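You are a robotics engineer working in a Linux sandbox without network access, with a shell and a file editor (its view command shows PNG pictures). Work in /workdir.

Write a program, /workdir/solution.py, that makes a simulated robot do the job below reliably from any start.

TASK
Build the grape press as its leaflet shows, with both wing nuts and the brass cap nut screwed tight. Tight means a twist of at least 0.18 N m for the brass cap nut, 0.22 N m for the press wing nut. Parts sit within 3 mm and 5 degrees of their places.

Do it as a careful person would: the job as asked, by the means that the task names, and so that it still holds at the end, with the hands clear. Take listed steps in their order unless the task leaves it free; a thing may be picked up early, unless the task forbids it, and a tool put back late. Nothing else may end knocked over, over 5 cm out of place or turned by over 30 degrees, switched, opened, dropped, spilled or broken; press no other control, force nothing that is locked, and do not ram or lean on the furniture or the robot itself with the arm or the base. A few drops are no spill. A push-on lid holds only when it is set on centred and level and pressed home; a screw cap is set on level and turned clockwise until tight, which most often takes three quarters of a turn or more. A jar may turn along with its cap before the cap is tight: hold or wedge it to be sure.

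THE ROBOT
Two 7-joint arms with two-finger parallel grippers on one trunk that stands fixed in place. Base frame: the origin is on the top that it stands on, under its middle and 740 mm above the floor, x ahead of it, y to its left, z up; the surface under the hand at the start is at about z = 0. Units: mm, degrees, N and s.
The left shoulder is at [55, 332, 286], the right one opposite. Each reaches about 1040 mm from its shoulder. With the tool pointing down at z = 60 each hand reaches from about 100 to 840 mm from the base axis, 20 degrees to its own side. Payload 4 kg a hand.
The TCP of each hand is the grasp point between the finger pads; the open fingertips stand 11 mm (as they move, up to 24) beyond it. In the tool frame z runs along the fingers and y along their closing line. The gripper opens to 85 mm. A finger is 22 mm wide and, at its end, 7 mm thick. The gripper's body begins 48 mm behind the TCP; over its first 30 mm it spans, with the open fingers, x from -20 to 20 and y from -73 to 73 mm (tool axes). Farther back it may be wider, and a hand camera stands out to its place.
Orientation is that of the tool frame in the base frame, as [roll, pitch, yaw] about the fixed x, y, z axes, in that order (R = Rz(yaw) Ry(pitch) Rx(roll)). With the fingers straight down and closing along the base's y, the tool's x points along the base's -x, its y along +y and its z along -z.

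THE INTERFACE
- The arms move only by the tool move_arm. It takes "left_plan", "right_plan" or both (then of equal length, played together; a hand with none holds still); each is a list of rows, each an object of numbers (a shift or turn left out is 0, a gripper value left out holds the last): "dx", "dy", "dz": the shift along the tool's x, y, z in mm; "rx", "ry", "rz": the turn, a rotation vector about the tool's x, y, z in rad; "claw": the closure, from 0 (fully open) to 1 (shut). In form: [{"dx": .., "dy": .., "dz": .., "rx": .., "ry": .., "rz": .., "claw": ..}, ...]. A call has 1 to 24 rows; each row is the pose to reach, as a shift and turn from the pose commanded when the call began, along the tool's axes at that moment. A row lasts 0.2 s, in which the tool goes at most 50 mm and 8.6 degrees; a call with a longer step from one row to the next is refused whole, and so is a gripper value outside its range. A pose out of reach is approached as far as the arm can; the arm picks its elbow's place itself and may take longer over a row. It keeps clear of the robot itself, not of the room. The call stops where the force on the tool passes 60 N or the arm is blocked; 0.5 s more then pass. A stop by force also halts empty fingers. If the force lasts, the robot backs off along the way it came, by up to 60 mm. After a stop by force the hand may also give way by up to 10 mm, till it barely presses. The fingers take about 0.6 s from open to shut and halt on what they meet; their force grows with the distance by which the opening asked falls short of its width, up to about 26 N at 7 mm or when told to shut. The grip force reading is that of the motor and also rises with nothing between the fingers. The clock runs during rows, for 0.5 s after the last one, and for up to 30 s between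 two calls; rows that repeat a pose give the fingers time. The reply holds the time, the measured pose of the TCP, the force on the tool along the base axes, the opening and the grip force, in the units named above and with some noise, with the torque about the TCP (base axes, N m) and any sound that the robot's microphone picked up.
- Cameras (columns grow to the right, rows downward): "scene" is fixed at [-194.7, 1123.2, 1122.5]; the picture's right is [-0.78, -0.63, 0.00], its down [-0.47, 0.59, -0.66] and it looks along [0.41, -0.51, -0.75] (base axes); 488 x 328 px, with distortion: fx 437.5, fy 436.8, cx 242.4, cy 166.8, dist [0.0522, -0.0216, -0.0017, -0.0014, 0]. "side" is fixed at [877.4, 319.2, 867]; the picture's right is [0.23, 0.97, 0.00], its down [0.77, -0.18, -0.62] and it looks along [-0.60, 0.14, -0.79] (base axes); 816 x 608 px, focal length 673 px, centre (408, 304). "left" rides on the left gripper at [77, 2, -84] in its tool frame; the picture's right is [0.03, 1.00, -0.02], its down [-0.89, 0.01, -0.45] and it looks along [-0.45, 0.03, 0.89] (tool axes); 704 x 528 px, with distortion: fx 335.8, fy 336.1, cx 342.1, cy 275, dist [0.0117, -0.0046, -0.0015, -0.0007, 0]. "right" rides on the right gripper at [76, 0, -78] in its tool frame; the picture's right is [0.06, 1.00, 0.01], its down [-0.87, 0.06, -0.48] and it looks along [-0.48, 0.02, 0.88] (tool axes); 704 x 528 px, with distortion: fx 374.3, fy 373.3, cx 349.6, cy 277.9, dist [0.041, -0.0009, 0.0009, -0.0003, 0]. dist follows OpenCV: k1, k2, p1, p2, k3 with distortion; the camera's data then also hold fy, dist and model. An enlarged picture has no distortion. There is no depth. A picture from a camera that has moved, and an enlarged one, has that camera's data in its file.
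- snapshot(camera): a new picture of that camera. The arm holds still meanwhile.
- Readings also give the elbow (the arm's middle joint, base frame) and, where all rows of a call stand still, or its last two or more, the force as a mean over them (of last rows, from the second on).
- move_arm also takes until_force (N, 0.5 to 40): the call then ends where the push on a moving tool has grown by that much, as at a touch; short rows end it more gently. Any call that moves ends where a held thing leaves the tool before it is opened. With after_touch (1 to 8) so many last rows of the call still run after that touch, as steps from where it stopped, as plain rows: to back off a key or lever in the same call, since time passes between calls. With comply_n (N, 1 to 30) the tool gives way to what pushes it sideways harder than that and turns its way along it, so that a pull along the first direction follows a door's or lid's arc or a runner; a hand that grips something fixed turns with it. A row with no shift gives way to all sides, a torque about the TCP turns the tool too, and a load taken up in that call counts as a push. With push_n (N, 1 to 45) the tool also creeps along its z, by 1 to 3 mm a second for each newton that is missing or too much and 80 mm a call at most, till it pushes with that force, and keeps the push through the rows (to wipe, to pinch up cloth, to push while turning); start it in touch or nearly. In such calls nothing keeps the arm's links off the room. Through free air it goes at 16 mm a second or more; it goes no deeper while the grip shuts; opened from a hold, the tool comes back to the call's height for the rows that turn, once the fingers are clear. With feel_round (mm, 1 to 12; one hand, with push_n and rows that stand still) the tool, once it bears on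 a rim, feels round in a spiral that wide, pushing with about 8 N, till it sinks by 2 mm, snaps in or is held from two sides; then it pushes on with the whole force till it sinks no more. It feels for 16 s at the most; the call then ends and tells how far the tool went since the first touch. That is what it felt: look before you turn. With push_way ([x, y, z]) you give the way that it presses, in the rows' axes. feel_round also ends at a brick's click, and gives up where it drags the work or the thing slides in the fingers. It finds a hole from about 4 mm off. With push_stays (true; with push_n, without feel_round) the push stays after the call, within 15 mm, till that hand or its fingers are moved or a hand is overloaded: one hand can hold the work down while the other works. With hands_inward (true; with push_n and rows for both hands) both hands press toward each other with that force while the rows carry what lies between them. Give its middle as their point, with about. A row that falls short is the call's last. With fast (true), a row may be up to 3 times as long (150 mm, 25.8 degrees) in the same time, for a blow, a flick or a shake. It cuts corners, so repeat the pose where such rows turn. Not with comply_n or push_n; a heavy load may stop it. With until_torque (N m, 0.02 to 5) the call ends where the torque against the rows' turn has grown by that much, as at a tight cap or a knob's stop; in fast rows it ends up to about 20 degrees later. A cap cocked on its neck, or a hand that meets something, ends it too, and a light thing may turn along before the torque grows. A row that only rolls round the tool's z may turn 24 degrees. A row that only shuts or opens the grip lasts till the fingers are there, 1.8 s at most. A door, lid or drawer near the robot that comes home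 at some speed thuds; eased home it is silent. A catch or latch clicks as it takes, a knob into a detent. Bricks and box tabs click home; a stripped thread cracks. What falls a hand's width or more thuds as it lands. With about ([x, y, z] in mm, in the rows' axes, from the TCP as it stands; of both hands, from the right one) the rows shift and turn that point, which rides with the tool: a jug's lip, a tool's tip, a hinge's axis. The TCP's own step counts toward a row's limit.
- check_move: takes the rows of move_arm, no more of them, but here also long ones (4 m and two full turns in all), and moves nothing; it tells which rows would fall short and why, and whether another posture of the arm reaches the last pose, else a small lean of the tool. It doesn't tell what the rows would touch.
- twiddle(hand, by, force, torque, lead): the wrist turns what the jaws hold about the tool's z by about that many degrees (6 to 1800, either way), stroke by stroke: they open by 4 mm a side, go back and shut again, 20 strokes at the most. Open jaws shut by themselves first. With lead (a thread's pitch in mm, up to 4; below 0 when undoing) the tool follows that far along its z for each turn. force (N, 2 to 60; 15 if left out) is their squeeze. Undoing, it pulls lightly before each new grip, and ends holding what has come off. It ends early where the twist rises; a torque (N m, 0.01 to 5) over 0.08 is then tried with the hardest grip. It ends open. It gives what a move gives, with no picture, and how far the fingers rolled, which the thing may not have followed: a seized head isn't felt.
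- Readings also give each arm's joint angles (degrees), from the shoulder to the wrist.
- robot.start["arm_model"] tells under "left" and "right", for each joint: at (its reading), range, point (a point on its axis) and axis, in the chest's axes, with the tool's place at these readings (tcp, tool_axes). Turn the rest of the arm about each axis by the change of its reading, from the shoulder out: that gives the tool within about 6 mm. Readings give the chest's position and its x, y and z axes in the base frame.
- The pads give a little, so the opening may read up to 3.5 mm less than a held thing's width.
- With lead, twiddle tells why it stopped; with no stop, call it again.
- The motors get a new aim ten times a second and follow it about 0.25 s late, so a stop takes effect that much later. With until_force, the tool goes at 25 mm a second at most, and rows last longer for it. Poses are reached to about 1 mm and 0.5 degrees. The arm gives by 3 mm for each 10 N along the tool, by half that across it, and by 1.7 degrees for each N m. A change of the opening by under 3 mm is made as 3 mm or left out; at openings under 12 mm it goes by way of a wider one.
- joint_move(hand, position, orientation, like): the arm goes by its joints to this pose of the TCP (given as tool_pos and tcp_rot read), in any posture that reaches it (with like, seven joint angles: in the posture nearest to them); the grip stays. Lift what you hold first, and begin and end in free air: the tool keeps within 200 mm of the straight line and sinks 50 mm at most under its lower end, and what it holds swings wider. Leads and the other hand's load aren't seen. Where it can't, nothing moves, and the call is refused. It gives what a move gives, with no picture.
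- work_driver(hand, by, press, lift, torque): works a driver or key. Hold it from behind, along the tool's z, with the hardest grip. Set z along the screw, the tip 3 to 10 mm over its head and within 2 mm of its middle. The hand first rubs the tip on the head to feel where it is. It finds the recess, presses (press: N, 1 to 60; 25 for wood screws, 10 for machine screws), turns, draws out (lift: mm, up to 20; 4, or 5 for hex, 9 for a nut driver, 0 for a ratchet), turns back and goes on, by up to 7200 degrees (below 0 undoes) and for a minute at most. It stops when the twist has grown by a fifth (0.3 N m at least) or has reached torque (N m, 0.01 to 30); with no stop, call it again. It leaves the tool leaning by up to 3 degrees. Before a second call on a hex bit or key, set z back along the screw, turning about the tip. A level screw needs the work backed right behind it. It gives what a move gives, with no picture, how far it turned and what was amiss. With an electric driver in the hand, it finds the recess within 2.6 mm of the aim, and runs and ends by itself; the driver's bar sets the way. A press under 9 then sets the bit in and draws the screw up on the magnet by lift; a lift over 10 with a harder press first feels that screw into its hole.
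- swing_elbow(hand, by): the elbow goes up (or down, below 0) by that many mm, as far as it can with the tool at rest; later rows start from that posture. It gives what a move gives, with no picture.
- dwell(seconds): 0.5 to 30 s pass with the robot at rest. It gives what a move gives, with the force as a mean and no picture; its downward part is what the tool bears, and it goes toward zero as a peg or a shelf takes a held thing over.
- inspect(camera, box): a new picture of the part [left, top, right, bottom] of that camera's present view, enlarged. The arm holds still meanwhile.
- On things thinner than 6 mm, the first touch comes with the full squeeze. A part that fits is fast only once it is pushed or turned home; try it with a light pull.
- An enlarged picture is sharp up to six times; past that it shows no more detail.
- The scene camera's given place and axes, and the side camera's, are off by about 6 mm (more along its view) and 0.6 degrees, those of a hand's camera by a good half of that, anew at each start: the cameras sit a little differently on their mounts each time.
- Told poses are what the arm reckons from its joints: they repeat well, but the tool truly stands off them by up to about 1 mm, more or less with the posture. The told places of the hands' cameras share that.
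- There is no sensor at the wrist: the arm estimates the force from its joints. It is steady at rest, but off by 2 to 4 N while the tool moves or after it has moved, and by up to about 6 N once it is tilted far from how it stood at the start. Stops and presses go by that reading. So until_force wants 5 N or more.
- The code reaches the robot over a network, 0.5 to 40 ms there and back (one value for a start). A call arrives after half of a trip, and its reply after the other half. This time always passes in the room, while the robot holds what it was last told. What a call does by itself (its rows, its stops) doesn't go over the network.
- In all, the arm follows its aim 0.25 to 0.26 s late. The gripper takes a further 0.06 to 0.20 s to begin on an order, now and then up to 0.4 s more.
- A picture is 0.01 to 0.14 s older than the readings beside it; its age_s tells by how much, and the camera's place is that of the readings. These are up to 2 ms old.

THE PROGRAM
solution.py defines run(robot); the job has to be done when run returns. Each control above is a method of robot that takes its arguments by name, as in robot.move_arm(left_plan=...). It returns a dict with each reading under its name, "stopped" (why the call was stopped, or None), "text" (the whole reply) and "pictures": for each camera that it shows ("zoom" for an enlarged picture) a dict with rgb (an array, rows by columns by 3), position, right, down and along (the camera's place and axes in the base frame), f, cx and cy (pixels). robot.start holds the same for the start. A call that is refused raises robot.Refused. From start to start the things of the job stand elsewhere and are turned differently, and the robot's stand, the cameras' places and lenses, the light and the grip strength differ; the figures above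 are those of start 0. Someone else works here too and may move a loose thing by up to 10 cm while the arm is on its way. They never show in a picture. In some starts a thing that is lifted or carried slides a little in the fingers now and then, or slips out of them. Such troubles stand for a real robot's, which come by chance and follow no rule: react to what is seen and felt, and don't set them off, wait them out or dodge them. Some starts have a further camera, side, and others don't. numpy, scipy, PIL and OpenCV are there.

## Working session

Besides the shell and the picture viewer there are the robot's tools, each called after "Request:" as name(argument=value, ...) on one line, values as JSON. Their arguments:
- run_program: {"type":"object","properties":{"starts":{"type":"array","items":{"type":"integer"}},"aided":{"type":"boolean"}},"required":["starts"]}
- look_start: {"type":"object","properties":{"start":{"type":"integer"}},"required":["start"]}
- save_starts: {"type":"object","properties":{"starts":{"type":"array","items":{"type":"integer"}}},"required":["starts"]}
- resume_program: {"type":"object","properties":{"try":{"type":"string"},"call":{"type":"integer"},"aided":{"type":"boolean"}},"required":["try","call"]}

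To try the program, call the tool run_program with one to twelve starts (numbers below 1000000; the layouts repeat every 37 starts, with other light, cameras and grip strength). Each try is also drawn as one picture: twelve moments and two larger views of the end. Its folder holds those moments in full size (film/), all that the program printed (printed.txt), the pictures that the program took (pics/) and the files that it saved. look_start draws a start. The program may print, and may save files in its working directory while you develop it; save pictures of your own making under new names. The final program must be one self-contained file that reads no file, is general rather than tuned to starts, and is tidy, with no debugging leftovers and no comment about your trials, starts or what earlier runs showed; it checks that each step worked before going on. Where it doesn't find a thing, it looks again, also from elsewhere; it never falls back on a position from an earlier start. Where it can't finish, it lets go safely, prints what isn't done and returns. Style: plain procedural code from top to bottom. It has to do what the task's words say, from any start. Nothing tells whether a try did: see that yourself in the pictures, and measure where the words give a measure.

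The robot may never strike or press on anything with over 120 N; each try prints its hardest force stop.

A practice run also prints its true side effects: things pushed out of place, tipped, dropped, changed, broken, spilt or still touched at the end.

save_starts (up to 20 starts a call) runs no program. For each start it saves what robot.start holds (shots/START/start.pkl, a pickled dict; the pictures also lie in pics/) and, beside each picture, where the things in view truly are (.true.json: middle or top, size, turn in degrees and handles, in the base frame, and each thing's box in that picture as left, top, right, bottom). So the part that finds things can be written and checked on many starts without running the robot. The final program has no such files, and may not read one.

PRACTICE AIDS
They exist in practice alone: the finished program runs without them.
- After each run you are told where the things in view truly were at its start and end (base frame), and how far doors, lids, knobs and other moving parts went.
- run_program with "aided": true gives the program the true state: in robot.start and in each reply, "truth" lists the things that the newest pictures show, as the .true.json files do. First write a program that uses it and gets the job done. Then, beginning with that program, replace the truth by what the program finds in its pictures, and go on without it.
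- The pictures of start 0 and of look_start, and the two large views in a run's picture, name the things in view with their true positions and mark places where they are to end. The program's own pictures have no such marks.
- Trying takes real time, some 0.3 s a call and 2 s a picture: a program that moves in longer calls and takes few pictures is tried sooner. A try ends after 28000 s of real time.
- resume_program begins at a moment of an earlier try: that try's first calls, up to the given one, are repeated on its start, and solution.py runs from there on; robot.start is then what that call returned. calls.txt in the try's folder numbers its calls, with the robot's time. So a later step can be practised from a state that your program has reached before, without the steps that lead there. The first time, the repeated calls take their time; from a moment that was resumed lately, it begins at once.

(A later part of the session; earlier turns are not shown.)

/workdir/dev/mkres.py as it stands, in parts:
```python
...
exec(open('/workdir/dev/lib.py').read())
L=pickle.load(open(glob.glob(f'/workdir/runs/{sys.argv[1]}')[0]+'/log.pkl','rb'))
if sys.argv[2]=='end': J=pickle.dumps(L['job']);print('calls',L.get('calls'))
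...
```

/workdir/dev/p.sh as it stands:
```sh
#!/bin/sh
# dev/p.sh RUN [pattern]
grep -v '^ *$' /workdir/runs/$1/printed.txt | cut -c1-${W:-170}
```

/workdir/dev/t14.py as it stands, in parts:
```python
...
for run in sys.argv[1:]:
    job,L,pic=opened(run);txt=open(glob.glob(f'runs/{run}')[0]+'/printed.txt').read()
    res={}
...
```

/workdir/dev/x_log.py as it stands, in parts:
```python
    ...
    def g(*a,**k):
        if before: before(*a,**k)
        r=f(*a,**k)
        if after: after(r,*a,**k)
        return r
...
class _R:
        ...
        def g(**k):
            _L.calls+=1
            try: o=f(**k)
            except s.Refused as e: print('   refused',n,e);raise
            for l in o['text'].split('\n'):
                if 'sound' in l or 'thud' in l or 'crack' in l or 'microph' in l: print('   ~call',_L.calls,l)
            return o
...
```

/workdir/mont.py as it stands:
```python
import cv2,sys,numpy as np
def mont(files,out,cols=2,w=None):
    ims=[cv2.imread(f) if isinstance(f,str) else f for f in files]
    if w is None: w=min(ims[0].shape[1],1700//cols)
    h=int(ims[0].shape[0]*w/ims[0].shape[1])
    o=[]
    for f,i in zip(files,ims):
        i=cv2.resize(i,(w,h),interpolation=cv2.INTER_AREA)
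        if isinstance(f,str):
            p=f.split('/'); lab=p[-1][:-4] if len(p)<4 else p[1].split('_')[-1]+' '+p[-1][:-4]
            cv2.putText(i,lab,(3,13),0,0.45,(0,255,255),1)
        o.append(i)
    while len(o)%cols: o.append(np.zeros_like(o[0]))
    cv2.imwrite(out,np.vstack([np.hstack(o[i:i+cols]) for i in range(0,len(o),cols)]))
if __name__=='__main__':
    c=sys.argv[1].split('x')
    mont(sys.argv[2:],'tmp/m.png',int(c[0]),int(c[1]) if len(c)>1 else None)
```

Request:
run_program(starts=[0,2,4,5,6,7,8,10,11,12,13,14])

```text
start 0: the program ran to its end; ended at 648 s after 412 calls; force stops 0; side effects: none; picture: runs/026_start0/film.png
truly, at the start (base frame, mm): grape press base middle [265.0, 442.0, 90.0], turned -70.0 degrees; strainer disc middle [235.0, 197.0, 11.0], turned -69.0 degrees; oak stave middle [512.0, 784.0, 55.0], turned -38.0 degrees; oak stave middle [489.0, 754.0, 55.0], turned -38.0 degrees; oak stave middle [465.0, 723.0, 55.0], turned 143.0 degrees; oak stave middle [441.0, 692.0, 55.0], turned -38.0 degrees; oak stave middle [417.0, 662.0, 55.0], turned 140.0 degrees; oak stave middle [464.0, 822.0, 55.0], turned -38.0 degrees; oak stave middle [440.0, 791.0, 55.0], turned -38.0 degrees; oak stave middle [416.0, 761.0, 55.0], turned -41.0 degrees; oak stave middle [393.0, 730.0, 55.0], turned -38.0 degrees; oak stave middle [369.0, 699.0, 55.0], turned -38.0 degrees; basket hoop middle [396.0, 248.0, 15.0], turned 88.0 degrees; press crossbar middle [225.0, 633.0, 46.0], turned 21.0 degrees; spindle handle middle [406.0, 498.0, 6.0], turned 167.0 degrees; thick washer middle [151.0, 398.0, 3.0], turned -87.0 degrees
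truly, at the end (base frame, mm): grape press base middle [265.0, 442.0, 90.0], turned -70.0 degrees; strainer disc middle [275.0, 446.0, 39.0], turned -2.0 degrees; oak stave middle [220.0, 444.0, 74.0], turned 92.0 degrees; oak stave middle [260.0, 394.0, 74.0], turned -17.0 degrees; oak stave middle [230.0, 476.0, 74.0], turned 57.0 degrees; oak stave middle [289.0, 497.0, 74.0], turned -16.0 degrees; oak stave middle [256.0, 496.0, 74.0], turned 19.0 degrees; oak stave middle [316.0, 479.0, 74.0], turned -52.0 degrees; oak stave middle [327.0, 448.0, 74.0], turned 92.0 degrees; oak stave middle [318.0, 416.0, 74.0], turned -125.0 degrees; oak stave middle [232.0, 412.0, 74.0], turned -53.0 degrees; oak stave middle [293.0, 396.0, 74.0], turned 20.0 degrees; basket hoop middle [272.0, 448.0, 124.0], turned 107.0 degrees; press crossbar middle [274.0, 446.0, 153.0], turned -70.0 degrees; spindle handle middle [406.0, 498.0, 6.0], turned 167.0 degrees; thick washer middle [242.0, 534.0, 166.0], turned 128.0 degrees

start 2: the program ran to its end; ended at 978 s after 543 calls; force stops 0; side effects: none; picture: runs/026_start2/film.png
truly, at the start (base frame, mm): grape press base middle [308.0, 28.0, 83.0], turned -97.0 degrees; strainer disc middle [186.0, -194.0, 4.0], turned -62.0 degrees; oak stave middle [197.0, 194.0, 49.0], turned 133.0 degrees; oak stave middle [225.0, 221.0, 49.0], turned 133.0 degrees; oak stave middle [254.0, 247.0, 49.0], turned 134.0 degrees; oak stave middle [282.0, 274.0, 49.0], turned 133.0 degrees; oak stave middle [310.0, 300.0, 49.0], turned 133.0 degrees; oak stave middle [238.0, 149.0, 49.0], turned 133.0 degrees; oak stave middle [267.0, 176.0, 49.0], turned -50.0 degrees; oak stave middle [295.0, 202.0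, 49.0], turned 133.0 degrees; oak stave middle [324.0, 229.0, 49.0], turned 130.0 degrees; oak stave middle [352.0, 255.0, 49.0], turned 133.0 degrees; basket hoop middle [489.0, -187.0, 8.0], turned -92.0 degrees; press crossbar middle [525.0, 270.0, 40.0], turned -36.0 degrees; spindle handle middle [494.0, -11.0, 0.0], turned -124.0 degrees; thick washer middle [313.0, -259.0, -3.0], turned 123.0 degrees
truly, at the end (base frame, mm): grape press base middle [308.0, 28.0, 83.0], turned -97.0 degrees; strainer disc middle [318.0, 27.0, 32.0], turned 142.0 degrees; oak stave middle [269.0, 49.0, 67.0], turned -115.0 degrees; oak stave middle [281.0, -13.0, 67.0], turned -43.0 degrees; oak stave middle [354.0, 66.0, 67.0], turned 139.0 degrees; oak stave middle [265.0, 16.0, 67.0], turned -79.0 degrees; oak stave middle [343.0, -19.0, 67.0], turned -151.0 degrees; oak stave middle [312.0, -26.0, 67.0], turned 173.0 degrees; oak stave middle [324.0, 80.0, 67.0], turned -7.0 degrees; oak stave middle [371.0, 37.0, 67.0], turned -79.0 degrees; oak stave middle [366.0, 4.0, 67.0], turned -115.0 degrees; oak stave middle [291.0, 74.0, 67.0], turned 29.0 degrees; basket hoop middle [317.0, 29.0, 117.0], turned -97.0 degrees; press crossbar middle [318.0, 26.0, 146.0], turned 84.0 degrees; spindle handle middle [494.0, -11.0, 0.0], turned -124.0 degrees; thick washer middle [329.0, 121.0, 160.0], turned 146.0 degrees

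start 4: the program ran to its end; ended at 713 s after 422 calls; force stops 0; side effects: none; picture: runs/026_start4/film.png
truly, at the start (base frame, mm): grape press base middle [345.0, 48.0, 102.0], turned -72.0 degrees; strainer disc middle [287.0, -111.0, 13.0], turned 69.0 degrees; oak stave middle [264.0, 299.0, 63.0], turned 98.0 degrees; oak stave middle [308.0, 305.0, 63.0], turned 98.0 degrees; oak stave middle [351.0, 311.0, 63.0], turned 98.0 degrees; oak stave middle [395.0, 318.0, 63.0], turned 98.0 degrees; oak stave middle [419.0, 308.0, 63.0], turned 97.0 degrees; oak stave middle [274.0, 231.0, 63.0], turned -83.0 degrees; oak stave middle [317.0, 237.0, 63.0], turned 98.0 degrees; oak stave middle [361.0, 243.0, 63.0], turned 98.0 degrees; oak stave middle [404.0, 249.0, 63.0], turned 97.0 degrees; oak stave middle [448.0, 255.0, 63.0], turned 98.0 degrees; basket hoop middle [490.0, -150.0, 17.0], turned -68.0 degrees; press crossbar middle [596.0, 298.0, 53.0], turned 94.0 degrees; spindle handle middle [509.0, 0.0, 7.0], turned 125.0 degrees; thick washer middle [257.0, -233.0, 4.0], turned -111.0 degrees
truly, at the end (base frame, mm): grape press base middle [345.0, 48.0, 102.0], turned -72.0 degrees; strainer disc middle [355.0, 51.0, 44.0], turned 37.0 degrees; oak stave middle [306.0, 87.0, 84.0], turned 54.0 degrees; oak stave middle [404.0, 87.0, 84.0], turned -54.0 degrees; oak stave middle [416.0, 51.0, 84.0], turned -91.0 degrees; oak stave middle [374.0, -6.0, 84.0], turned -161.0 degrees; oak stave middle [405.0, 15.0, 84.0], turned -124.0 degrees; oak stave middle [336.0, 109.0, 84.0], turned 18.0 degrees; oak stave middle [337.0, -7.0, 84.0], turned 162.0 degrees; oak stave middle [306.0, 15.0, 84.0], turned 126.0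 degrees; oak stave middle [374.0, 109.0, 84.0], turned -18.0 degrees; oak stave middle [294.0, 51.0, 84.0], turned 90.0 degrees; basket hoop middle [356.0, 52.0, 140.0], turned -71.0 degrees; press crossbar middle [356.0, 50.0, 173.0], turned 108.0 degrees; spindle handle middle [509.0, 0.0, 7.0], turned 125.0 degrees; thick washer middle [322.0, 153.0, 189.0], turned -144.0 degrees

start 5: the program ran to its end; ended at 701 s after 432 calls; force stops 0; side effects: none; picture: runs/026_start5/film.png
truly, at the start (base frame, mm): grape press base middle [447.0, -102.0, 94.0], turned -125.0 degrees; strainer disc middle [656.0, -200.0, 9.0], turned -160.0 degrees; oak stave middle [332.0, 158.0, 57.0], turned -78.0 degrees; oak stave middle [291.0, 150.0, 57.0], turned 105.0 degrees; oak stave middle [250.0, 142.0, 57.0], turned -77.0 degrees; oak stave middle [210.0, 133.0, 57.0], turned -78.0 degrees; oak stave middle [169.0, 125.0, 57.0], turned -78.0 degrees; oak stave middle [318.0, 222.0, 57.0], turned -78.0 degrees; oak stave middle [278.0, 214.0, 57.0], turned -78.0 degrees; oak stave middle [237.0, 205.0, 57.0], turned -78.0 degrees; oak stave middle [196.0, 197.0, 57.0], turned -78.0 degrees; oak stave middle [156.0, 189.0, 57.0], turned -78.0 degrees; basket hoop middle [663.0, 102.0, 14.0], turned 3.0 degrees; press crossbar middle [196.0, -136.0, 47.0], turned -72.0 degrees; spindle handle middle [446.0, 142.0, 4.0], turned -150.0 degrees; thick washer middle [635.0, -16.0, 1.0], turned -108.0 degrees
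truly, at the end (base frame, mm): grape press base middle [447.0, -102.0, 94.0], turned -125.0 degrees; strainer disc middle [455.0, -107.0, 39.0], turned -166.0 degrees; oak stave middle [510.0, -125.0, 76.0], turned 73.0 degrees; oak stave middle [490.0, -154.0, 76.0], turned -143.0 degrees; oak stave middle [400.0, -91.0, 76.0], turned 73.0 degrees; oak stave middle [422.0, -155.0, 76.0], turned -36.0 degrees; oak stave middle [454.0, -51.0, 76.0], turned -179.0 degrees; oak stave middle [401.0, -126.0, 76.0], turned -71.0 degrees; oak stave middle [421.0, -63.0, 76.0], turned -144.0 degrees; oak stave middle [510.0, -89.0, 76.0], turned 109.0 degrees; oak stave middle [456.0, -165.0, 76.0], turned 180.0 degrees; oak stave middle [488.0, -61.0, 76.0], turned -34.0 degrees; basket hoop middle [455.0, -109.0, 130.0], turned 56.0 degrees; press crossbar middle [455.0, -109.0, 161.0], turned 55.0 degrees; spindle handle middle [446.0, 142.0, 4.0], turned -150.0 degrees; thick washer middle [513.0, -25.0, 175.0], turned 107.0 degrees

start 6: the program ran to its end; ended at 684 s after 427 calls; force stops 0; side effects: none; picture: runs/026_start6/film.png
truly, at the start (base frame, mm): grape press base middle [341.0, -25.0, 91.0], turned -86.0 degrees; strainer disc middle [123.0, -178.0, 8.0], turned -148.0 degrees; oak stave middle [169.0, 184.0, 55.0], turned 121.0 degrees; oak stave middle [204.0, 205.0, 55.0], turned -61.0 degrees; oak stave middle [238.0, 226.0, 55.0], turned 121.0 degrees; oak stave middle [273.0, 247.0, 55.0], turned 121.0 degrees; oak stave middle [308.0, 268.0, 55.0], turned 121.0 degrees; oak stave middle [202.0, 129.0, 55.0], turned 121.0 degrees; oak stave middle [237.0, 150.0, 55.0], turned 121.0 degrees; oak stave middle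 [272.0, 172.0, 55.0], turned 121.0 degrees; oak stave middle [306.0, 193.0, 55.0], turned 121.0 degrees; oak stave middle [341.0, 214.0, 55.0], turned 119.0 degrees; basket hoop middle [560.0, -212.0, 13.0], turned -69.0 degrees; press crossbar middle [476.0, 238.0, 45.0], turned -63.0 degrees; spindle handle middle [509.0, 36.0, 3.0], turned 1.0 degrees; thick washer middle [262.0, -314.0, 1.0], turned -6.0 degrees
truly, at the end (base frame, mm): grape press base middle [341.0, -25.0, 91.0], turned -86.0 degrees; strainer disc middle [351.0, -25.0, 37.0], turned -114.0 degrees; oak stave middle [314.0, 19.0, 74.0], turned -140.0 degrees; oak stave middle [381.0, 24.0, 74.0], turned -33.0 degrees; oak stave middle [403.0, -3.0, 74.0], turned -70.0 degrees; oak stave middle [299.0, -45.0, 74.0], turned 111.0 degrees; oak stave middle [387.0, -67.0, 74.0], turned -139.0 degrees; oak stave middle [347.0, 32.0, 74.0], turned 4.0 degrees; oak stave middle [405.0, -38.0, 74.0], turned -104.0 degrees; oak stave middle [321.0, -71.0, 74.0], turned -32.0 degrees; oak stave middle [296.0, -10.0, 74.0], turned 77.0 degrees; oak stave middle [355.0, -79.0, 74.0], turned -176.0 degrees; basket hoop middle [351.0, -22.0, 126.0], turned -86.0 degrees; press crossbar middle [350.0, -23.0, 156.0], turned -86.0 degrees; spindle handle middle [509.0, 36.0, 3.0], turned 1.0 degrees; thick washer middle [344.0, 74.0, 170.0], turned -61.0 degrees

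start 7: the program ran to its end; ended at 630 s after 372 calls; force stops 0; side effects: none; picture: runs/026_start7/film.png
truly, at the start (base frame, mm): grape press base middle [311.0, -71.0, 87.0], turned -65.0 degrees; strainer disc middle [133.0, -209.0, 4.0], turned 4.0 degrees; oak stave middle [38.0, 182.0, 51.0], turned 99.0 degrees; oak stave middle [78.0, 188.0, 51.0], turned 99.0 degrees; oak stave middle [119.0, 194.0, 51.0], turned 99.0 degrees; oak stave middle [159.0, 201.0, 51.0], turned 99.0 degrees; oak stave middle [200.0, 207.0, 51.0], turned 98.0 degrees; oak stave middle [48.0, 118.0, 51.0], turned 99.0 degrees; oak stave middle [88.0, 124.0, 51.0], turned 99.0 degrees; oak stave middle [129.0, 131.0, 51.0], turned 102.0 degrees; oak stave middle [169.0, 137.0, 51.0], turned 99.0 degrees; oak stave middle [210.0, 144.0, 51.0], turned 99.0 degrees; basket hoop middle [565.0, -144.0, 8.0], turned -155.0 degrees; press crossbar middle [293.0, 212.0, 41.0], turned -54.0 degrees; spindle handle middle [454.0, 11.0, -1.0], turned 135.0 degrees; thick washer middle [357.0, -227.0, -4.0], turned 95.0 degrees
truly, at the end (base frame, mm): grape press base middle [311.0, -71.0, 87.0], turned -65.0 degrees; strainer disc middle [320.0, -66.0, 33.0], turned -1.0 degrees; oak stave middle [264.0, -73.0, 70.0], turned 97.0 degrees; oak stave middle [331.0, -11.0, 70.0], turned 169.0 degrees; oak stave middle [309.0, -122.0, 70.0], turned -11.0 degrees; oak stave middle [370.0, -95.0, 70.0], turned 61.0 degrees; oak stave middle [376.0, -60.0, 70.0], turned 97.0 degrees; oak stave middle [296.0, -15.0, 70.0], turned 25.0 degrees; oak stave middle [88.0, 123.0, 51.0], turned 100.0 degrees; oak stave middle [270.0, -39.0, 70.0], turned 61.0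 degrees; oak stave middle [344.0, -118.0, 70.0], turned -155.0 degrees; oak stave middle [278.0, -105.0, 70.0], turned 133.0 degrees; basket hoop middle [565.0, -144.0, 8.0], turned -155.0 degrees; press crossbar middle [293.0, 212.0, 41.0], turned -54.0 degrees; spindle handle middle [454.0, 11.0, -1.0], turned 135.0 degrees; thick washer middle [357.0, -227.0, -4.0], turned 95.0 degrees

start 8: the program ran to its end; ended at 773 s after 455 calls; force stops 0; side effects: none; picture: runs/026_start8/film.png
truly, at the start (base frame, mm): grape press base middle [294.0, 58.0, 83.0], turned -91.0 degrees; strainer disc middle [204.0, -141.0, 3.0], turned -171.0 degrees; oak stave middle [486.0, 350.0, 48.0], turned 57.0 degrees; oak stave middle [519.0, 329.0, 48.0], turned 57.0 degrees; oak stave middle [552.0, 307.0, 48.0], turned 55.0 degrees; oak stave middle [585.0, 286.0, 48.0], turned -125.0 degrees; oak stave middle [618.0, 265.0, 48.0], turned 57.0 degrees; oak stave middle [453.0, 298.0, 48.0], turned 57.0 degrees; oak stave middle [486.0, 277.0, 48.0], turned 57.0 degrees; oak stave middle [519.0, 256.0, 48.0], turned 57.0 degrees; oak stave middle [552.0, 234.0, 48.0], turned 57.0 degrees; oak stave middle [585.0, 213.0, 48.0], turned 57.0 degrees; basket hoop middle [397.0, -202.0, 7.0], turned -64.0 degrees; press crossbar middle [291.0, 301.0, 39.0], turned 164.0 degrees; spindle handle middle [473.0, -20.0, -1.0], turned -66.0 degrees; thick washer middle [137.0, -19.0, -4.0], turned -4.0 degrees
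truly, at the end (base frame, mm): grape press base middle [294.0, 58.0, 83.0], turned -91.0 degrees; strainer disc middle [304.0, 58.0, 31.0], turned 39.0 degrees; oak stave middle [335.0, 13.0, 67.0], turned 35.0 degrees; oak stave middle [355.0, 40.0, 67.0], turned 70.0 degrees; oak stave middle [271.0, 14.0, 67.0], turned -38.0 degrees; oak stave middle [252.0, 42.0, 67.0], turned 107.0 degrees; oak stave middle [306.0, 111.0, 67.0], turned -2.0 degrees; oak stave middle [274.0, 100.0, 67.0], turned -145.0 degrees; oak stave middle [337.0, 101.0, 67.0], turned -37.0 degrees; oak stave middle [356.0, 74.0, 67.0], turned -72.0 degrees; oak stave middle [253.0, 75.0, 67.0], turned 71.0 degrees; oak stave middle [312.0, -10.0, 42.0], turned 28.0 degrees; basket hoop middle [306.0, 57.0, 117.0], turned -89.0 degrees; press crossbar middle [304.0, 56.0, 147.0], turned -91.0 degrees; spindle handle middle [473.0, -20.0, -1.0], turned -66.0 degrees; thick washer middle [303.0, -37.0, 160.0], turned -54.0 degrees

start 10: the program ran to its end; ended at 700 s after 431 calls; force stops 0; side effects: none; picture: runs/026_start10/film.png
truly, at the start (base frame, mm): grape press base middle [274.0, -113.0, 84.0], turned -121.0 degrees; strainer disc middle [74.0, -142.0, 5.0], turned 80.0 degrees; oak stave middle [145.0, 214.0, 49.0], turned 59.0 degrees; oak stave middle [179.0, 194.0, 49.0], turned 59.0 degrees; oak stave middle [212.0, 173.0, 49.0], turned 59.0 degrees; oak stave middle [245.0, 153.0, 49.0], turned 59.0 degrees; oak stave middle [279.0, 133.0, 49.0], turned -125.0 degrees; oak stave middle [113.0, 162.0, 49.0], turned -125.0 degrees; oak stave middle [146.0, 141.0, 49.0], turned -118.0 degrees; oak stave middle [180.0, 121.0, 49.0],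 turned 59.0 degrees; oak stave middle [213.0, 100.0, 49.0], turned 59.0 degrees; oak stave middle [247.0, 80.0, 49.0], turned 59.0 degrees; basket hoop middle [387.0, -355.0, 9.0], turned -114.0 degrees; press crossbar middle [505.0, -20.0, 41.0], turned -88.0 degrees; spindle handle middle [467.0, -196.0, 0.0], turned 38.0 degrees; thick washer middle [253.0, -284.0, -3.0], turned 23.0 degrees
truly, at the end (base frame, mm): grape press base middle [274.0, -113.0, 84.0], turned -121.0 degrees; strainer disc middle [282.0, -118.0, 33.0], turned -102.0 degrees; oak stave middle [277.0, -64.0, 68.0], turned -175.0 degrees; oak stave middle [232.0, -139.0, 68.0], turned 113.0 degrees; oak stave middle [317.0, -159.0, 68.0], turned 42.0 degrees; oak stave middle [286.0, -172.0, 68.0], turned 4.0 degrees; oak stave middle [332.0, -97.0, 68.0], turned -67.0 degrees; oak stave middle [310.0, -72.0, 68.0], turned 148.0 degrees; oak stave middle [254.0, -165.0, 68.0], turned 149.0 degrees; oak stave middle [246.0, -77.0, 68.0], turned 41.0 degrees; oak stave middle [229.0, -105.0, 68.0], turned 77.0 degrees; oak stave middle [335.0, -131.0, 68.0], turned -104.0 degrees; basket hoop middle [281.0, -117.0, 118.0], turned -122.0 degrees; press crossbar middle [283.0, -119.0, 148.0], turned -121.0 degrees; spindle handle middle [467.0, -196.0, 0.0], turned 38.0 degrees; thick washer middle [332.0, -37.0, 161.0], turned -39.0 degrees

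start 11: the program ran to its end; ended at 774 s after 498 calls; force stops 0; side effects: none; picture: runs/026_start11/film.png
truly, at the start (base frame, mm): grape press base middle [392.0, 326.0, 89.0], turned -96.0 degrees; strainer disc middle [493.0, 75.0, 9.0], turned 157.0 degrees; oak stave middle [681.0, 656.0, 54.0], turned 3.0 degrees; oak stave middle [682.0, 616.0, 54.0], turned -179.0 degrees; oak stave middle [683.0, 576.0, 54.0], turned 2.0 degrees; oak stave middle [685.0, 537.0, 54.0], turned 179.0 degrees; oak stave middle [686.0, 497.0, 54.0], turned 2.0 degrees; oak stave middle [619.0, 654.0, 54.0], turned 2.0 degrees; oak stave middle [620.0, 614.0, 54.0], turned 2.0 degrees; oak stave middle [621.0, 575.0, 54.0], turned 3.0 degrees; oak stave middle [622.0, 535.0, 54.0], turned 2.0 degrees; oak stave middle [623.0, 496.0, 54.0], turned 2.0 degrees; basket hoop middle [333.0, 54.0, 13.0], turned 161.0 degrees; press crossbar middle [358.0, 606.0, 45.0], turned 145.0 degrees; spindle handle middle [546.0, 308.0, 4.0], turned 43.0 degrees; thick washer middle [190.0, 257.0, 1.0], turned -156.0 degrees
truly, at the end (base frame, mm): grape press base middle [392.0, 326.0, 89.0], turned -96.0 degrees; strainer disc middle [402.0, 326.0, 37.0], turned -179.0 degrees; oak stave middle [349.0, 314.0, 73.0], turned 102.0 degrees; oak stave middle [450.0, 303.0, 73.0], turned 66.0 degrees; oak stave middle [375.0, 372.0, 73.0], turned 29.0 degrees; oak stave middle [366.0, 285.0, 73.0], turned 137.0 degrees; oak stave middle [408.0, 379.0, 73.0], turned 172.0 degrees; oak stave middle [352.0, 348.0, 73.0], turned -114.0 degrees; oak stave middle [455.0, 335.0, 73.0], turned -77.0 degrees; oak stave middle [429.0, 278.0, 73.0], turned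 -152.0 degrees; oak stave middle [439.0, 365.0, 73.0], turned 136.0 degrees; oak stave middle [396.0, 273.0, 73.0], turned -6.0 degrees; basket hoop middle [402.0, 325.0, 123.0], turned -98.0 degrees; press crossbar middle [403.0, 324.0, 153.0], turned -97.0 degrees; spindle handle middle [546.0, 308.0, 4.0], turned 43.0 degrees; thick washer middle [391.0, 230.0, 167.0], turned 147.0 degrees

start 12: the program ran to its end; ended at 880 s after 523 calls; force stops 0; side effects: none; picture: runs/026_start12/film.png
truly, at the start (base frame, mm): grape press base middle [403.0, 314.0, 85.0], turned -117.0 degrees; strainer disc middle [287.0, 71.0, 6.0], turned -108.0 degrees; oak stave middle [701.0, 600.0, 51.0], turned -26.0 degrees; oak stave middle [686.0, 564.0, 51.0], turned -23.0 degrees; oak stave middle [670.0, 528.0, 51.0], turned -23.0 degrees; oak stave middle [655.0, 492.0, 51.0], turned -23.0 degrees; oak stave middle [640.0, 457.0, 51.0], turned -23.0 degrees; oak stave middle [645.0, 624.0, 51.0], turned -23.0 degrees; oak stave middle [630.0, 588.0, 51.0], turned 156.0 degrees; oak stave middle [614.0, 552.0, 51.0], turned -23.0 degrees; oak stave middle [599.0, 517.0, 51.0], turned -23.0 degrees; oak stave middle [567.0, 470.0, 51.0], turned -23.0 degrees; basket hoop middle [459.0, 109.0, 10.0], turned -91.0 degrees; press crossbar middle [406.0, 551.0, 42.0], turned -161.0 degrees; spindle handle middle [560.0, 273.0, 2.0], turned 95.0 degrees; thick washer middle [118.0, 149.0, -1.0], turned -176.0 degrees
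truly, at the end (base frame, mm): grape press base middle [403.0, 314.0, 85.0], turned -117.0 degrees; strainer disc middle [411.0, 310.0, 34.0], turned 172.0 degrees; oak stave middle [459.0, 334.0, 69.0], turned 117.0 degrees; oak stave middle [436.0, 364.0, 69.0], turned 156.0 degrees; oak stave middle [403.0, 360.0, 69.0], turned 9.0 degrees; oak stave middle [448.0, 273.0, 69.0], turned -135.0 degrees; oak stave middle [373.0, 346.0, 69.0], turned -133.0 degrees; oak stave middle [420.0, 257.0, 69.0], turned 10.0 degrees; oak stave middle [363.0, 285.0, 69.0], turned 117.0 degrees; oak stave middle [352.0, 318.0, 69.0], turned -98.0 degrees; oak stave middle [465.0, 302.0, 69.0], turned 81.0 degrees; oak stave middle [387.0, 262.0, 69.0], turned -27.0 degrees; basket hoop middle [411.0, 309.0, 119.0], turned 63.0 degrees; press crossbar middle [411.0, 309.0, 148.0], turned -117.0 degrees; spindle handle middle [560.0, 273.0, 2.0], turned 95.0 degrees; thick washer middle [454.0, 393.0, 162.0], turned 126.0 degrees

start 13: the program ran to its end; ended at 666 s after 411 calls; force stops 0; side effects: none; picture: runs/026_start13/film.png
truly, at the start (base frame, mm): grape press base middle [382.0, 442.0, 97.0], turned -87.0 degrees; strainer disc middle [220.0, 246.0, 12.0], turned -17.0 degrees; oak stave middle [245.0, 703.0, 60.0], turned 82.0 degrees; oak stave middle [287.0, 697.0, 60.0], turned 82.0 degrees; oak stave middle [328.0, 691.0, 60.0], turned 82.0 degrees; oak stave middle [370.0, 685.0, 60.0], turned 82.0 degrees; oak stave middle [411.0, 679.0, 60.0], turned 82.0 degrees; oak stave middle [236.0, 638.0, 60.0], turned 82.0 degrees; oak stave middle [277.0, 632.0, 60.0], turned 82.0 degrees; oak stave middle [319.0, 626.0,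 60.0], turned 82.0 degrees; oak stave middle [360.0, 620.0, 60.0], turned 82.0 degrees; oak stave middle [402.0, 614.0, 60.0], turned 82.0 degrees; basket hoop middle [497.0, 238.0, 16.0], turned 78.0 degrees; press crossbar middle [652.0, 668.0, 50.0], turned 70.0 degrees; spindle handle middle [524.0, 418.0, 7.0], turned 70.0 degrees; thick washer middle [337.0, 98.0, 4.0], turned 42.0 degrees
truly, at the end (base frame, mm): grape press base middle [382.0, 442.0, 97.0], turned -87.0 degrees; strainer disc middle [393.0, 443.0, 42.0], turned -4.0 degrees; oak stave middle [396.0, 384.0, 80.0], turned 3.0 degrees; oak stave middle [425.0, 491.0, 80.0], turned -32.0 degrees; oak stave middle [362.0, 394.0, 80.0], turned 147.0 degrees; oak stave middle [449.0, 428.0, 80.0], turned 75.0 degrees; oak stave middle [339.0, 422.0, 80.0], turned -69.0 degrees; oak stave middle [390.0, 501.0, 80.0], turned -177.0 degrees; oak stave middle [337.0, 457.0, 80.0], turned -105.0 degrees; oak stave middle [357.0, 488.0, 80.0], turned 38.0 degrees; oak stave middle [430.0, 397.0, 80.0], turned -141.0 degrees; oak stave middle [447.0, 464.0, 80.0], turned -69.0 degrees; basket hoop middle [395.0, 442.0, 133.0], turned -88.0 degrees; press crossbar middle [393.0, 442.0, 165.0], turned -87.0 degrees; spindle handle middle [524.0, 418.0, 7.0], turned 70.0 degrees; thick washer middle [399.0, 340.0, 179.0], turned -106.0 degrees

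start 14: the program ran to its end; ended at 730 s after 426 calls; force stops 0; side effects: none; picture: runs/026_start14/film.png
truly, at the start (base frame, mm): grape press base middle [368.0, 127.0, 92.0], turned -126.0 degrees; strainer disc middle [303.0, -92.0, 7.0], turned 68.0 degrees; oak stave middle [659.0, 464.0, 54.0], turned 7.0 degrees; oak stave middle [664.0, 423.0, 54.0], turned 7.0 degrees; oak stave middle [669.0, 381.0, 54.0], turned 7.0 degrees; oak stave middle [671.0, 358.0, 54.0], turned -174.0 degrees; oak stave middle [679.0, 299.0, 54.0], turned 7.0 degrees; oak stave middle [594.0, 456.0, 54.0], turned 7.0 degrees; oak stave middle [599.0, 415.0, 54.0], turned 7.0 degrees; oak stave middle [604.0, 373.0, 54.0], turned 7.0 degrees; oak stave middle [609.0, 332.0, 54.0], turned 7.0 degrees; oak stave middle [614.0, 291.0, 54.0], turned 7.0 degrees; basket hoop middle [149.0, 138.0, 11.0], turned 5.0 degrees; press crossbar middle [431.0, 351.0, 45.0], turned -33.0 degrees; spindle handle middle [578.0, 129.0, 2.0], turned 78.0 degrees; thick washer middle [139.0, -93.0, -1.0], turned 7.0 degrees
truly, at the end (base frame, mm): grape press base middle [368.0, 127.0, 92.0], turned -126.0 degrees; strainer disc middle [378.0, 120.0, 36.0], turned 63.0 degrees; oak stave middle [321.0, 139.0, 74.0], turned 72.0 degrees; oak stave middle [410.0, 75.0, 74.0], turned 35.0 degrees; oak stave middle [432.0, 103.0, 74.0], turned 72.0 degrees; oak stave middle [410.0, 168.0, 74.0], turned -35.0 degrees; oak stave middle [322.0, 103.0, 74.0], turned -71.0 degrees; oak stave middle [377.0, 178.0, 74.0], turned 0.0 degrees; oak stave middle [431.0, 139.0, 74.0], turned -72.0 degrees; oak stave middle [376.0, 63.0, 74.0], turned 1.0 degrees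; oak stave middle [343.0, 168.0, 74.0], turned -145.0 degrees; oak stave middle [343.0, 75.0, 74.0], turned -38.0 degrees; basket hoop middle [376.0, 122.0, 128.0], turned 53.0 degrees; press crossbar middle [376.0, 122.0, 159.0], turned 54.0 degrees; spindle handle middle [578.0, 129.0, 2.0], turned 78.0 degrees; thick washer middle [317.0, 39.0, 173.0], turned 101.0 degrees
```

```bash
cd /workdir; cat > dev/odd.py <<'E'
"""python3 dev/odd.py RUNPREFIX : only the odd events of each try"""
import sys,glob,re
for d in sorted(glob.glob(f'/workdir/runs/{sys.argv[1]}'+('' if '_' in sys.argv[1] else '_*')),key=lambda d:int(re.search(r'start(\d+)',d)[1])):
    L=[l.rstrip() for l in open(d+'/printed.txt') if l.strip()]
    print('==',d.split('/')[-1],L[-1][:40]);step='';take=''
    for l in L:
        odd=False
        if l.startswith('#'): step=l;continue
        if 'TAKE' in l: take=l;continue
        if re.search(r'False|!send|~call|found again|Not done|CRASH|refused|Error|File "|NOTE',l) and not('nut' in step and re.search('touch|: torque',l)): odd=True
        m=re.match(r'   (held|base|sight) p.*?\[(.*?)\] \[(.*?)\]',l)
        if m:
            a,b=[max(abs(float(x)) for x in g.split()) for g in (m[2],m[3])]
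            odd|=a>{'held':3.5,'base':1.8,'sight':4.5}[m[1]] or b>4
            odd|=m[1]=='base' and float(l.split()[2])<.28
        if odd: print(step.replace('call ','c'),'|',re.sub(' +',' ',l)[:170])
E
python3 dev/odd.py 026
```

```text
== 026_start0 [t648 w758 p110] END
#0 c63 strainer |  !send c73 t160.3 left 4 row 4: the held thing left the tool (235.0 197.2 70.7 y-40.1 l9.8)
#0 c63 strainer |  took t160.3 False w -12.9 20.7 [0.7, -2.2, -1.8]
== 026_start2 [t978 w1266 p139] END
#11 c320 hoop |  held p104 0.68 sh 0.69 [-2.5 0.1 1. ] [0.2 5.9 0.1] w -0.1
#11 c320 hoop |  sight p108 True 0.66 sh 0.97 [-3.4 0.7 5.6] [2.5 5.2 1.3]
#11 c320 hoop |  held p113 0.67 sh 0.65 [-3.3 0.2 1.8] [0.2 9.6 0. ] w -0.1
#11 c320 hoop |  held p115 0.62 sh 0.70 [-2. -0.3 -0.8] [-0.6 6.3 -0.1] w 0.2
== 026_start4 [t713 w791 p110] END
#4 c165 stave |  held p54 0.81 sh 0.92 [3.6 0.3 1.2] [ 0.2 -1.8 0. ] w 14.3
#11 c327 hoop |  base p91 0.50 sh 0.34 [ 0.2 2. -0.1] [-0. 0. 0.1]
== 026_start5 [t702 w800 p116] END
#0 c72 strainer |  took t188.1 False w 15.0 0.0 [0.2, 0.1, -0.1]
#0 c72 strainer |  sight p37 False 0.02 sh 1.00 [3.3 3.7 0.1] [-0. 0. 0.]
#0 c72 strainer | [t204 w319 p39] found again strainer (610.5 -286.0 -2.9 y-0.1 l0.0)
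#0 c72 strainer |  took t203.9 False w 71.0 0.1 [0.3, 1.7, 0.9]
== 026_start6 [t684 w778 p113] END
#6 c204 stave |  !send c222 t386.6 right 9 until_force row 5: touch (313.4 18.8 142.5 y38.9 l1.9)
#6 c204 stave |  !send c227 t392.2 right 9 until_force row 5: touch (312.6 20.1 142.1 y40.2 l0.7)
#6 c204 stave |  !send c232 t396.6 right 9 until_force row 6: touch (315.7 17.3 141.7 y40.3 l0.7)
== 026_start7 [t630 w697 p116] END
#1 c82 stave |  base p34 0.55 sh 0.79 [ 0.2 -2.1 -0.3] [-0. 0. -0.1]
#2 c107 stave |  held p38 0.52 sh 0.92 [-0.2 1.2 -7.2] [1.9 0.3 0.4] w -0.1
#5 c174 stave |  sight p51 False 0.18 sh 0.92 [ 0. -0.2 -0.1] [-1.5 -0.4 -0.6]
#5 c174 stave | [t358 w450 p62] found again stave (353.5 -188.5 -7.6 y83.6 l0.0)
#5 c174 stave |  took t357.7 False w 75.4 0.0 [-0.1, -0.4, 0.3]
#9 c283 stave |  sight p82 True 0.55 sh 0.86 [ 1.5 -3.1 -0.8] [-4.6 0.6 -0.8]
#10 c306 stave |  sight p87 False 0.07 sh 1.00 [-0.3 0. -0.2] [-1.8 -0. -6.3]
#10 c306 stave | [t549 w632 p98] found again stave (730.1 -343.4 -7.7 y39.6 l0.1)
#10 c306 stave |  took t548.8 False w 75.4 0.1 [-0.4, 0.9, -0.3]
#10 c306 stave |  sight p98 False 0.06 sh 1.00 [-2.2 -5.6 0.2] [-0. 0.6 7.3]
#10 c306 stave | [t569 w647 p102] found again stave (728.1 -532.7 -7.7 y-53.2 l0.0)
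#10 c306 stave |  took t569.1 False w 75.4 0.1 [0.5, -0.2, -1.3]
#10 c306 stave |  sight p102 False 0.07 sh 1.00 [-1.2 8.4 -0. ] [ 0.7 -0.6 0.7]
#10 c306 stave | [t625 w692 p116] found again stave (1086.9 -297.9 -7.7 y11.5 l0.0)
#10 c306 stave |  took t624.9 False w 75.4 0.2 [0.8, 1.1, 0.4]
#10 c306 stave | Not done: the stave is out of reach
== 026_start8 [t773 w928 p120] END
#5 c176 stave |  held p58 0.54 sh 0.84 [3.7 0.2 0.7] [ 0.1 -1.7 0.4] w 13.6
#8 c242 stave |  held p73 0.45 sh 0.81 [4.1 0.5 0.6] [ 0.2 -1.7 0.8] w 13.6
#11 c308 hoop |  !send c356 t589.2 left 24 until_force row 16: touch (245.6 57.1 147.9 y-89.1 l1.3)
#11 c308 hoop |  held p98 0.59 sh 0.74 [2.1 0.1 0.7] [ 0.2 -6.2 0. ] w 0.2
#11 c308 hoop |  held p100 0.61 sh 0.78 [ 2. -0. -1.3] [-0.1 -7.2 -0.1] w 0.2
== 026_start10 [t700 w801 p113] END
#3 c137 stave |  refused joint_move it found no way there; nothing moved
#5 c183 stave |  !send c201 t366.4 right 9 until_force row 5: touch (230.3 -105.8 131.4 y77.2 l2.2)
#13 c370 washer |  !send c392 t646.5 left 8 until_force row 6: touch (333.4 -38.0 200.3 y-81.7 l1.1)
#13 c370 washer |  !send c397 t650.9 left 8 until_force row 5: touch (333.3 -37.0 200.6 y-81.4 l2.8)
== 026_start11 [t774 w905 p137] END
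#4 c157 stave |  !send c175 t295.7 left 9 until_force row 5: touch (351.5 346.5 136.6 y-114.7 l2.6)
#4 c157 stave |  !send c180 t300.7 left 9 until_force row 5: touch (353.9 346.3 136.6 y-114.7 l3.2)
#4 c157 stave |  !send c185 t305.9 left 9 until_force row 5: touch (351.5 348.0 136.4 y-114.6 l3.4)
#5 c194 stave |  !send c212 t342.0 left 9 until_force row 5: touch (366.2 284.5 137.5 y-42.1 l3.3)
#5 c194 stave |  held p68 0.61 sh 0.76 [-4. -1.2 -1.1] [-0.6 1.8 0.6] w -0.2
#9 c287 stave |  !send c305 t467.0 left 9 until_force row 5: touch (452.8 302.4 137.4 y-114.6 l3.6)
#9 c287 stave |  held p90 0.50 sh 0.90 [-4.4 -0.7 -0.8] [-0.5 2.1 -0.3] w -0.2
#10 c314 stave |  !send c332 t501.5 left 9 until_force row 9: touch (455.9 337.5 125.1 y-78.7 l0.3)
#10 c314 stave |  !send c337 t507.1 left 9 until_force row 9: touch (456.4 339.6 126.8 y-78.7 l1.1)
#11 c346 hoop |  sight p102 True 0.56 sh 0.99 [-0.4 0.2 0.1] [ 0.1 0.1 78.6]
#11 c346 hoop |  took t526.0 False w 80.5 0.1 [-0.5, 0.3, -0.5]
#13 c429 washer |  ~call 442 heard: thud
#13 c429 washer |  !send c442 t682.5 left 11 row 7: the held thing left the tool (427.7 230.4 359.2 y111.3 l0.6)
#13 c429 washer |  sight p124 False 0.02 sh 0.82 [-2.3 1.7 -0. ] [ 1.3 -0.2 -0. ]
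#13 c429 washer | [t686 w825 p127] found again washer (432.2 192.6 -2.1 y0.0 l0.0)
#14 c470 washer |  base p135 0.49 sh 0.30 [-2.4 0. -0.4] [0. 0. 0.1]
== 026_start12 [t880 w1032 p138] END
#0 c76 strainer |  took t206.0 False w 14.0 0.1 [1.5, -0.7, 0.7]
#0 c76 strainer |  sight p38 False 0.04 sh 1.00 [ 3.3 4.2 -0.2] [ 0. -0. -0.]
#0 c76 strainer | [t225 w337 p40] found again strainer (273.6 -10.1 -4.2 y-0.1 l0.0)
#0 c76 strainer |  took t225.1 False w 72.4 0.0 [1.7, 0.2, 3.2]
#0 c76 strainer |  held p42 0.57 sh 0.86 [ 0.8 -0.1 -7.5] [ 0.1 -0.3 0. ] w -0.1
#11 c341 hoop |  sight p101 True 0.67 sh 0.93 [1.4 4.8 0.8] [-1.1 1.7 -0.5]
#11 c341 hoop |  sight p108 True 0.71 sh 0.87 [-5.7 3.5 -0.3] [-0.1 -0.4 -2.5]
#11 c341 hoop |  sight p115 True 0.67 sh 0.98 [ 5.7 -0.6 3. ] [ 3. -1.1 1.1]
== 026_start13 [t666 w756 p107] END
#11 c311 hoop |  held p87 0.70 sh 0.76 [ 0.1 -0.2 -7.8] [-1.7 0.1 0.1] w 0.2
== 026_start14 [t730 w825 p118] END
```

```bash
cd /workdir && for d in runs/026_*; do echo $d | cut -c10-; W=200 dev/p.sh ${d#runs/} | sed -n '/^#11/,/^#12/p' | grep -A2 'HOOP held' | sed 's/  */ /g; s/HOOP//; s/\[ /[/g' | cut -c1-130| grep -v '^--' | awk '/held/{print;next} /open/{sub(/ tool.*/,"");printf "%s",$0;next}{print}'; done
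```

```text
start0
  held p92 0.64 [-0. 1.7 1.8] [1.5 0.5 0. ] tool [0.5 -0.5 -1.3] [0.7 -0.2 -0.2] side -55 [1.16 0.53 -3.4 ] [0.15 0.37 -0.25]
  open p93 0.69 [2.5 1.3 0.7] [-0.4 0.9 -3.2] sight p94 True 0.71 sh 0.98 [2.3 1.2 0.7] [-0.4 1. -3.3]
start10
  held p91 0.59 [0.3 0.8 0.5] [0.7 0.6 0.3] tool [1.4 -0. -0.3] [0.7 -0. -0.5] side -56 [-1.5 1.31 -0.6 ] [-0.08 -0.15 0.07]
  open p92 0.64 [0.6 1.6 -0.1] [-0.2 0.3 -0.9] sight p93 True 0.67 sh 0.99 [0.5 1.8 0.3] [-0.3 0.5 -1.2]
start11
  held p107 0.58 [0.3 -0.9 2. ] [-1.7 -0.7 -0.3] tool [0.1 0.4 -3.9] [0.9 -0.7 0.1] side 56 [0.12 -2. 0.8 ] [0.15 -0.12 -0.01]
  open p108 0.58 [-2.1 -2.2 0.7] [0.5 -1.4 -1.6] sight p109 True 0.63 sh 0.96 [-2.4 -2.3 0.7] [0.5 -1.4 -1.2]
  held p114 0.58 [-0.1 0.1 0. ] [-0.3 -0.2 -0.3] tool [-0. -0.7 -0.1] [-0.3 -0.3 0.2] side 56 [0.24 -0.28 -3.5 ] [0.16 -0.04 -0.09
  open p115 0.59 [-0.2 -0.6 -0.7] [0. 0.2 -1.1] sight p116 True 0.59 sh 0.97 [-0.2 -0.4 0. ] [0. 0.1 -1.1]
start12
  held p99 0.63 [0.2 1.4 3.6] [1.9 1.1 -0.4] tool [-0.5 -0.2 -2. ] [1.1 -0.2 0.2] side -55 [-1.61 0.53 -0.4 ] [0.22 -0.25 -0.36]
  open p100 0.64 [1.5 4.7 1.4] [-0.9 1.5 -0.9] sight p101 True 0.67 sh 0.93 [1.4 4.8 0.8] [-1.1 1.7 -0.5]
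  held p106 0.63 [-0.6 0.6 3.2] [1.1 3.5 -0.3] tool [0.9 0.2 -2.5] [0.7 -0.4 -0.1] side -55 [-1.24 -2.42 4.1 ] [-0.07 -0.08 -0.26]
  open p107 0.65 [-5.3 3. 0.4] [-0.1 -0.4 -2.7] sight p108 True 0.71 sh 0.87 [-5.7 3.5 -0.3] [-0.1 -0.4 -2.5]
  held p113 0.59 [1.8 0.2 4.4] [2. -3.4 0.1] tool [1.6 1. -1.3] [0.8 -0.1 -0.3] side -55 [0.2 -5.05 1.5 ] [0.45 -0.25 -0.14]
  open p114 0.61 [5.7 -0.7 3.1] [3. -1.3 1.2] sight p115 True 0.67 sh 0.98 [5.7 -0.6 3. ] [3. -1.1 1.1]
  held p120 0.62 [0. 0.4 1.7] [0.1 1.2 -0.2] tool [0.9 -0.1 -1.2] [0.5 -0.5 -0. ] side -55 [-1.47 -2.87 4.1 ] [0.19 -0.27 -0.16]
  open p121 0.62 [0.2 1.3 1.3] [-0.8 1. -0.6] sight p122 True 0.68 sh 0.97 [0.1 1.2 1.1] [-0.8 1. -0.6]
start13
  held p89 0.68 [-0.2 0.7 1.2] [0.9 0.1 -0.2] tool [-1.4 0.8 -6.4] [2. -0.2 0.2] side -60 [-1.51 -0.12 -2.4 ] [0.18 -0.05 0.07]
  open p90 0.67 [0.2 2.1 0.2] [0. 0.1 -1.1] sight p91 True 0.67 sh 0.99 [0.4 2.2 0.2] [0.2 0.2 -1.1]
start14
  held p100 0.51 [-0.2 1.1 1.1] [0.6 0.2 -0.2] tool [0.5 0.3 -0.1] [1.4 0.1 -0. ] side -59 [1.5 0.83 -0.1 ] [0. 0.24 -0.04]
  open p101 0.51 [0.4 1.2 0.8] [-0. 0.2 -1.1] sight p102 True 0.62 sh 0.97 [0.2 0.6 0.8] [-0.1 0.6 -0.8]
start2
  held p91 0.61 [-0.6 1.4 3.8] [1.5 -0.9 0. ] tool [-1. -0. -3.4] [0.9 -0.3 -0. ] side -55 [-0.63 0.23 0.3 ] [0.1 0.17 -0.03]
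  open p92 0.29 [-1.5 2.4 1.8] [1.5 -2.1 -0.6] sight p93 True 0.75 sh 0.98 [-3. 3.9 2.2] [-0.8 -2. 0.3]
  held p106 0.34 [-1.6 1.5 -1.1] [2.3 -1.8 -0.4] tool [-1.9 0.7 -6.1] [1. 5.7 -0.2] side -55 [1.22 -3.58 1.01] [0.22 -0.19 0.16]
  open p107 0.33 [-1.6 0.8 0.8] [1.5 -0.6 0.6] sight p108 True 0.66 sh 0.97 [-3.4 0.7 5.6] [2.5 5.2 1.3]
  held p121 0.63 [-0.7 -0.5 1.7] [0.3 -0.9 -0. ] tool [-8.5 0.8 -0.7] [0.3 21.8 0.1] side -55 [2.16 -0.35 0.1 ] [0.14 -0.36 -0.02]
  open p122 0.63 [1.9 0.9 0.1] [-0.3 0.5 0. ] sight p123 True 0.63 sh 0.97 [1.8 0.9 0. ] [-0.3 0.5 -0.5]
start4
  held p92 0.59 [-0. 0.7 1.4] [0.5 0.3 -0.3] tool [1.7 0.3 -1.4] [1.1 0.4 -0.4] side -63 [-0.17 2.37 -2.6 ] [-0.31 -0.11 0.32]
  open p93 0.63 [-0.8 1.1 0.9] [0.1 -0.2 1.5] sight p94 True 0.66 sh 0.97 [-0.8 0.7 0.2] [0.1 -0. 1.7]
start5
  held p98 0.57 [-0.5 -0.2 0.4] [0.4 0.4 0.6] tool [0.1 0.8 0.1] [0.7 -0.6 -0.7] side -59 [-1.91 0.98 -0.8 ] [-0.35 -0.06 0.32]
  open p99 0.56 [-1.3 -0.3 -0. ] [0.5 -0.1 1.2] sight p100 True 0.58 sh 0.98 [-1.4 -0.3 0. ] [0.3 0. 0.9]
start6
  held p95 0.61 [-0.2 0.1 1. ] [0.6 0.7 0.2] tool [-0. 0.7 0.1] [0.9 -0.2 -0. ] side -58 [2.73 0.32 -1.5 ] [-0.1 0.47 -0.11]
  open p96 0.64 [-1.8 0.1 0.2] [0.1 -0.3 0.4] sight p97 True 0.69 sh 0.96 [-1.8 0.3 -0.1] [0.2 -0.3 0.1]
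start7
start8
  held p91 0.65 [-0.6 1. 3.7] [1.9 -0. 0.2] tool [-0.7 0.1 -1.8] [0.8 -0. 0. ] side -56 [-1.88 -1.43 -0.3 ] [0.28 -0.09 -0.12]
  open p92 0.24 [-0.8 1.7 1.7] [3.4 0.7 1. ] sight p93 True 0.65 sh 0.96 [-3.7 3.9 1.8] [0. -2.4 -0.7]
  held p102 0.61 [-0.1 -0.4 1.8] [1.5 0.6 0.2] tool [6.3 1.4 0.4] [0.6 -13.5 -0.1] side -56 [-0.48 -1.41 0.1 ] [0.15 0.02 -0.09]
  open p103 0.60 [-0.3 1.7 0.1] [0.1 0.4 1.5] sight p104 True 0.64 sh 1.00 [-0.4 1.5 -0.1] [0.1 0.6 1.4]
```

```bash
cd /workdir && W=200 dev/p.sh 026_start8 | sed -n '/^#11/,/^#12/p' | grep -v HOOP| cut -c1-150; cat dev/v.py; python3 dev/v.py 026_start8 3x440 90 91 93 95 97 99
```

```text
#11 call 308 hoop
[t497 w604 p87] TAKE hoop (396.8 -203.3 -8.4 y-63.8 l0.0) left cost 0.0 w 5 tool (346.1 -228.2 33.2 y-63.8 l0.0) -> (247.5 57.5 142.1 y-90.9 l0.0)
   sight p87 True 0.74 sh 1.00 [-1.2  0.3 -0.7] [-0.   0.1 -0. ]
   held p88 0.70 sh 0.81 [ 0.4  0.6 -0.1] [0.2 0.1 0.1] w 14.4
   took t514.9 True w 0.2 28.8 [-0.2, -0.2, -3.9]
   held p89 0.60 sh 0.73 [-0.3 -0.4 -0.5] [-0.5 -0.2  0.1] w 0.2
   base p90 0.51 sh 0.46 [-0.3  0.2  0.1] [0.  0.  0.1]
   short 1.9 [0.3 0.2]
   sight p93 True 0.65 sh 0.96 [-3.7  3.9  1.8] [ 0.  -2.4 -0.7]
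[t548 w668 p94] TAKE hoop (308.1 60.6 102.3 y-91.5 l2.4) left cost 0.0 w 5 tool (251.7 63.8 143.9 y-91.5 l2.4) -> (247.7 57.7 142.2 y-90.8 l0.0)
   sight p94 True 0.63 sh 0.97 [-0.1 -0.1  0.1] [ 0.1 -0.   0. ]
   held p95 0.61 sh 0.77 [0.4 0.3 0.3] [-0.1 -0.1  0. ] w 14.1
   took t563.0 True w 0.2 30.1 [-0.2, -0.5, -2.8]
   held p96 0.60 sh 0.72 [-0.3  0.5 -0.1] [-0.2  0.  -0. ] w 0.2
   base p97 0.52 sh 0.45 [ 0.  -0.1 -0. ] [0. 0. 0.]
   !send c356 t589.2 left 24 until_force row 16: touch (245.6 57.1 147.9 y-89.1 l1.3) 
   short 6.6 [-1.7  0.1]
   held p98 0.59 sh 0.74 [2.1 0.1 0.7] [ 0.2 -6.2  0. ] w 0.2
   base p99 0.40 sh 0.46 [-0.1  0.2 -0. ] [ 0.  0. -0.]
   short 7.7 [-0.  -0.2]
   held p100 0.61 sh 0.78 [ 2.  -0.  -1.3] [-0.1 -7.2 -0.1] w 0.2
   base p101 0.40 sh 0.38 [ 0.1  0.1 -0. ] [ 0.  0. -0.]
   short 0.4 [ 0.5 -0.2]
   sight p104 True 0.64 sh 1.00 [-0.4  1.5 -0.1] [0.1 0.6 1.4]
#12 call 379 crossbar
import sys
exec(open('/workdir/dev/lib.py').read())
run=glob.glob(f'/workdir/runs/{sys.argv[1]}')[0]
F=sorted(glob.glob(run+'/pics/*zoom.png'),key=lambda f:int(f.split('/')[-1].split('_')[0]))
try:
    L=pickle.load(open(run+'/log.pkl','rb'));F=F[len(F)-len(L['pics']):]
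except Exception as e: print(e)
import subprocess
subprocess.run(['python3','/workdir/mont.py',sys.argv[2]]+[F[int(i)] for i in sys.argv[3:]])
```

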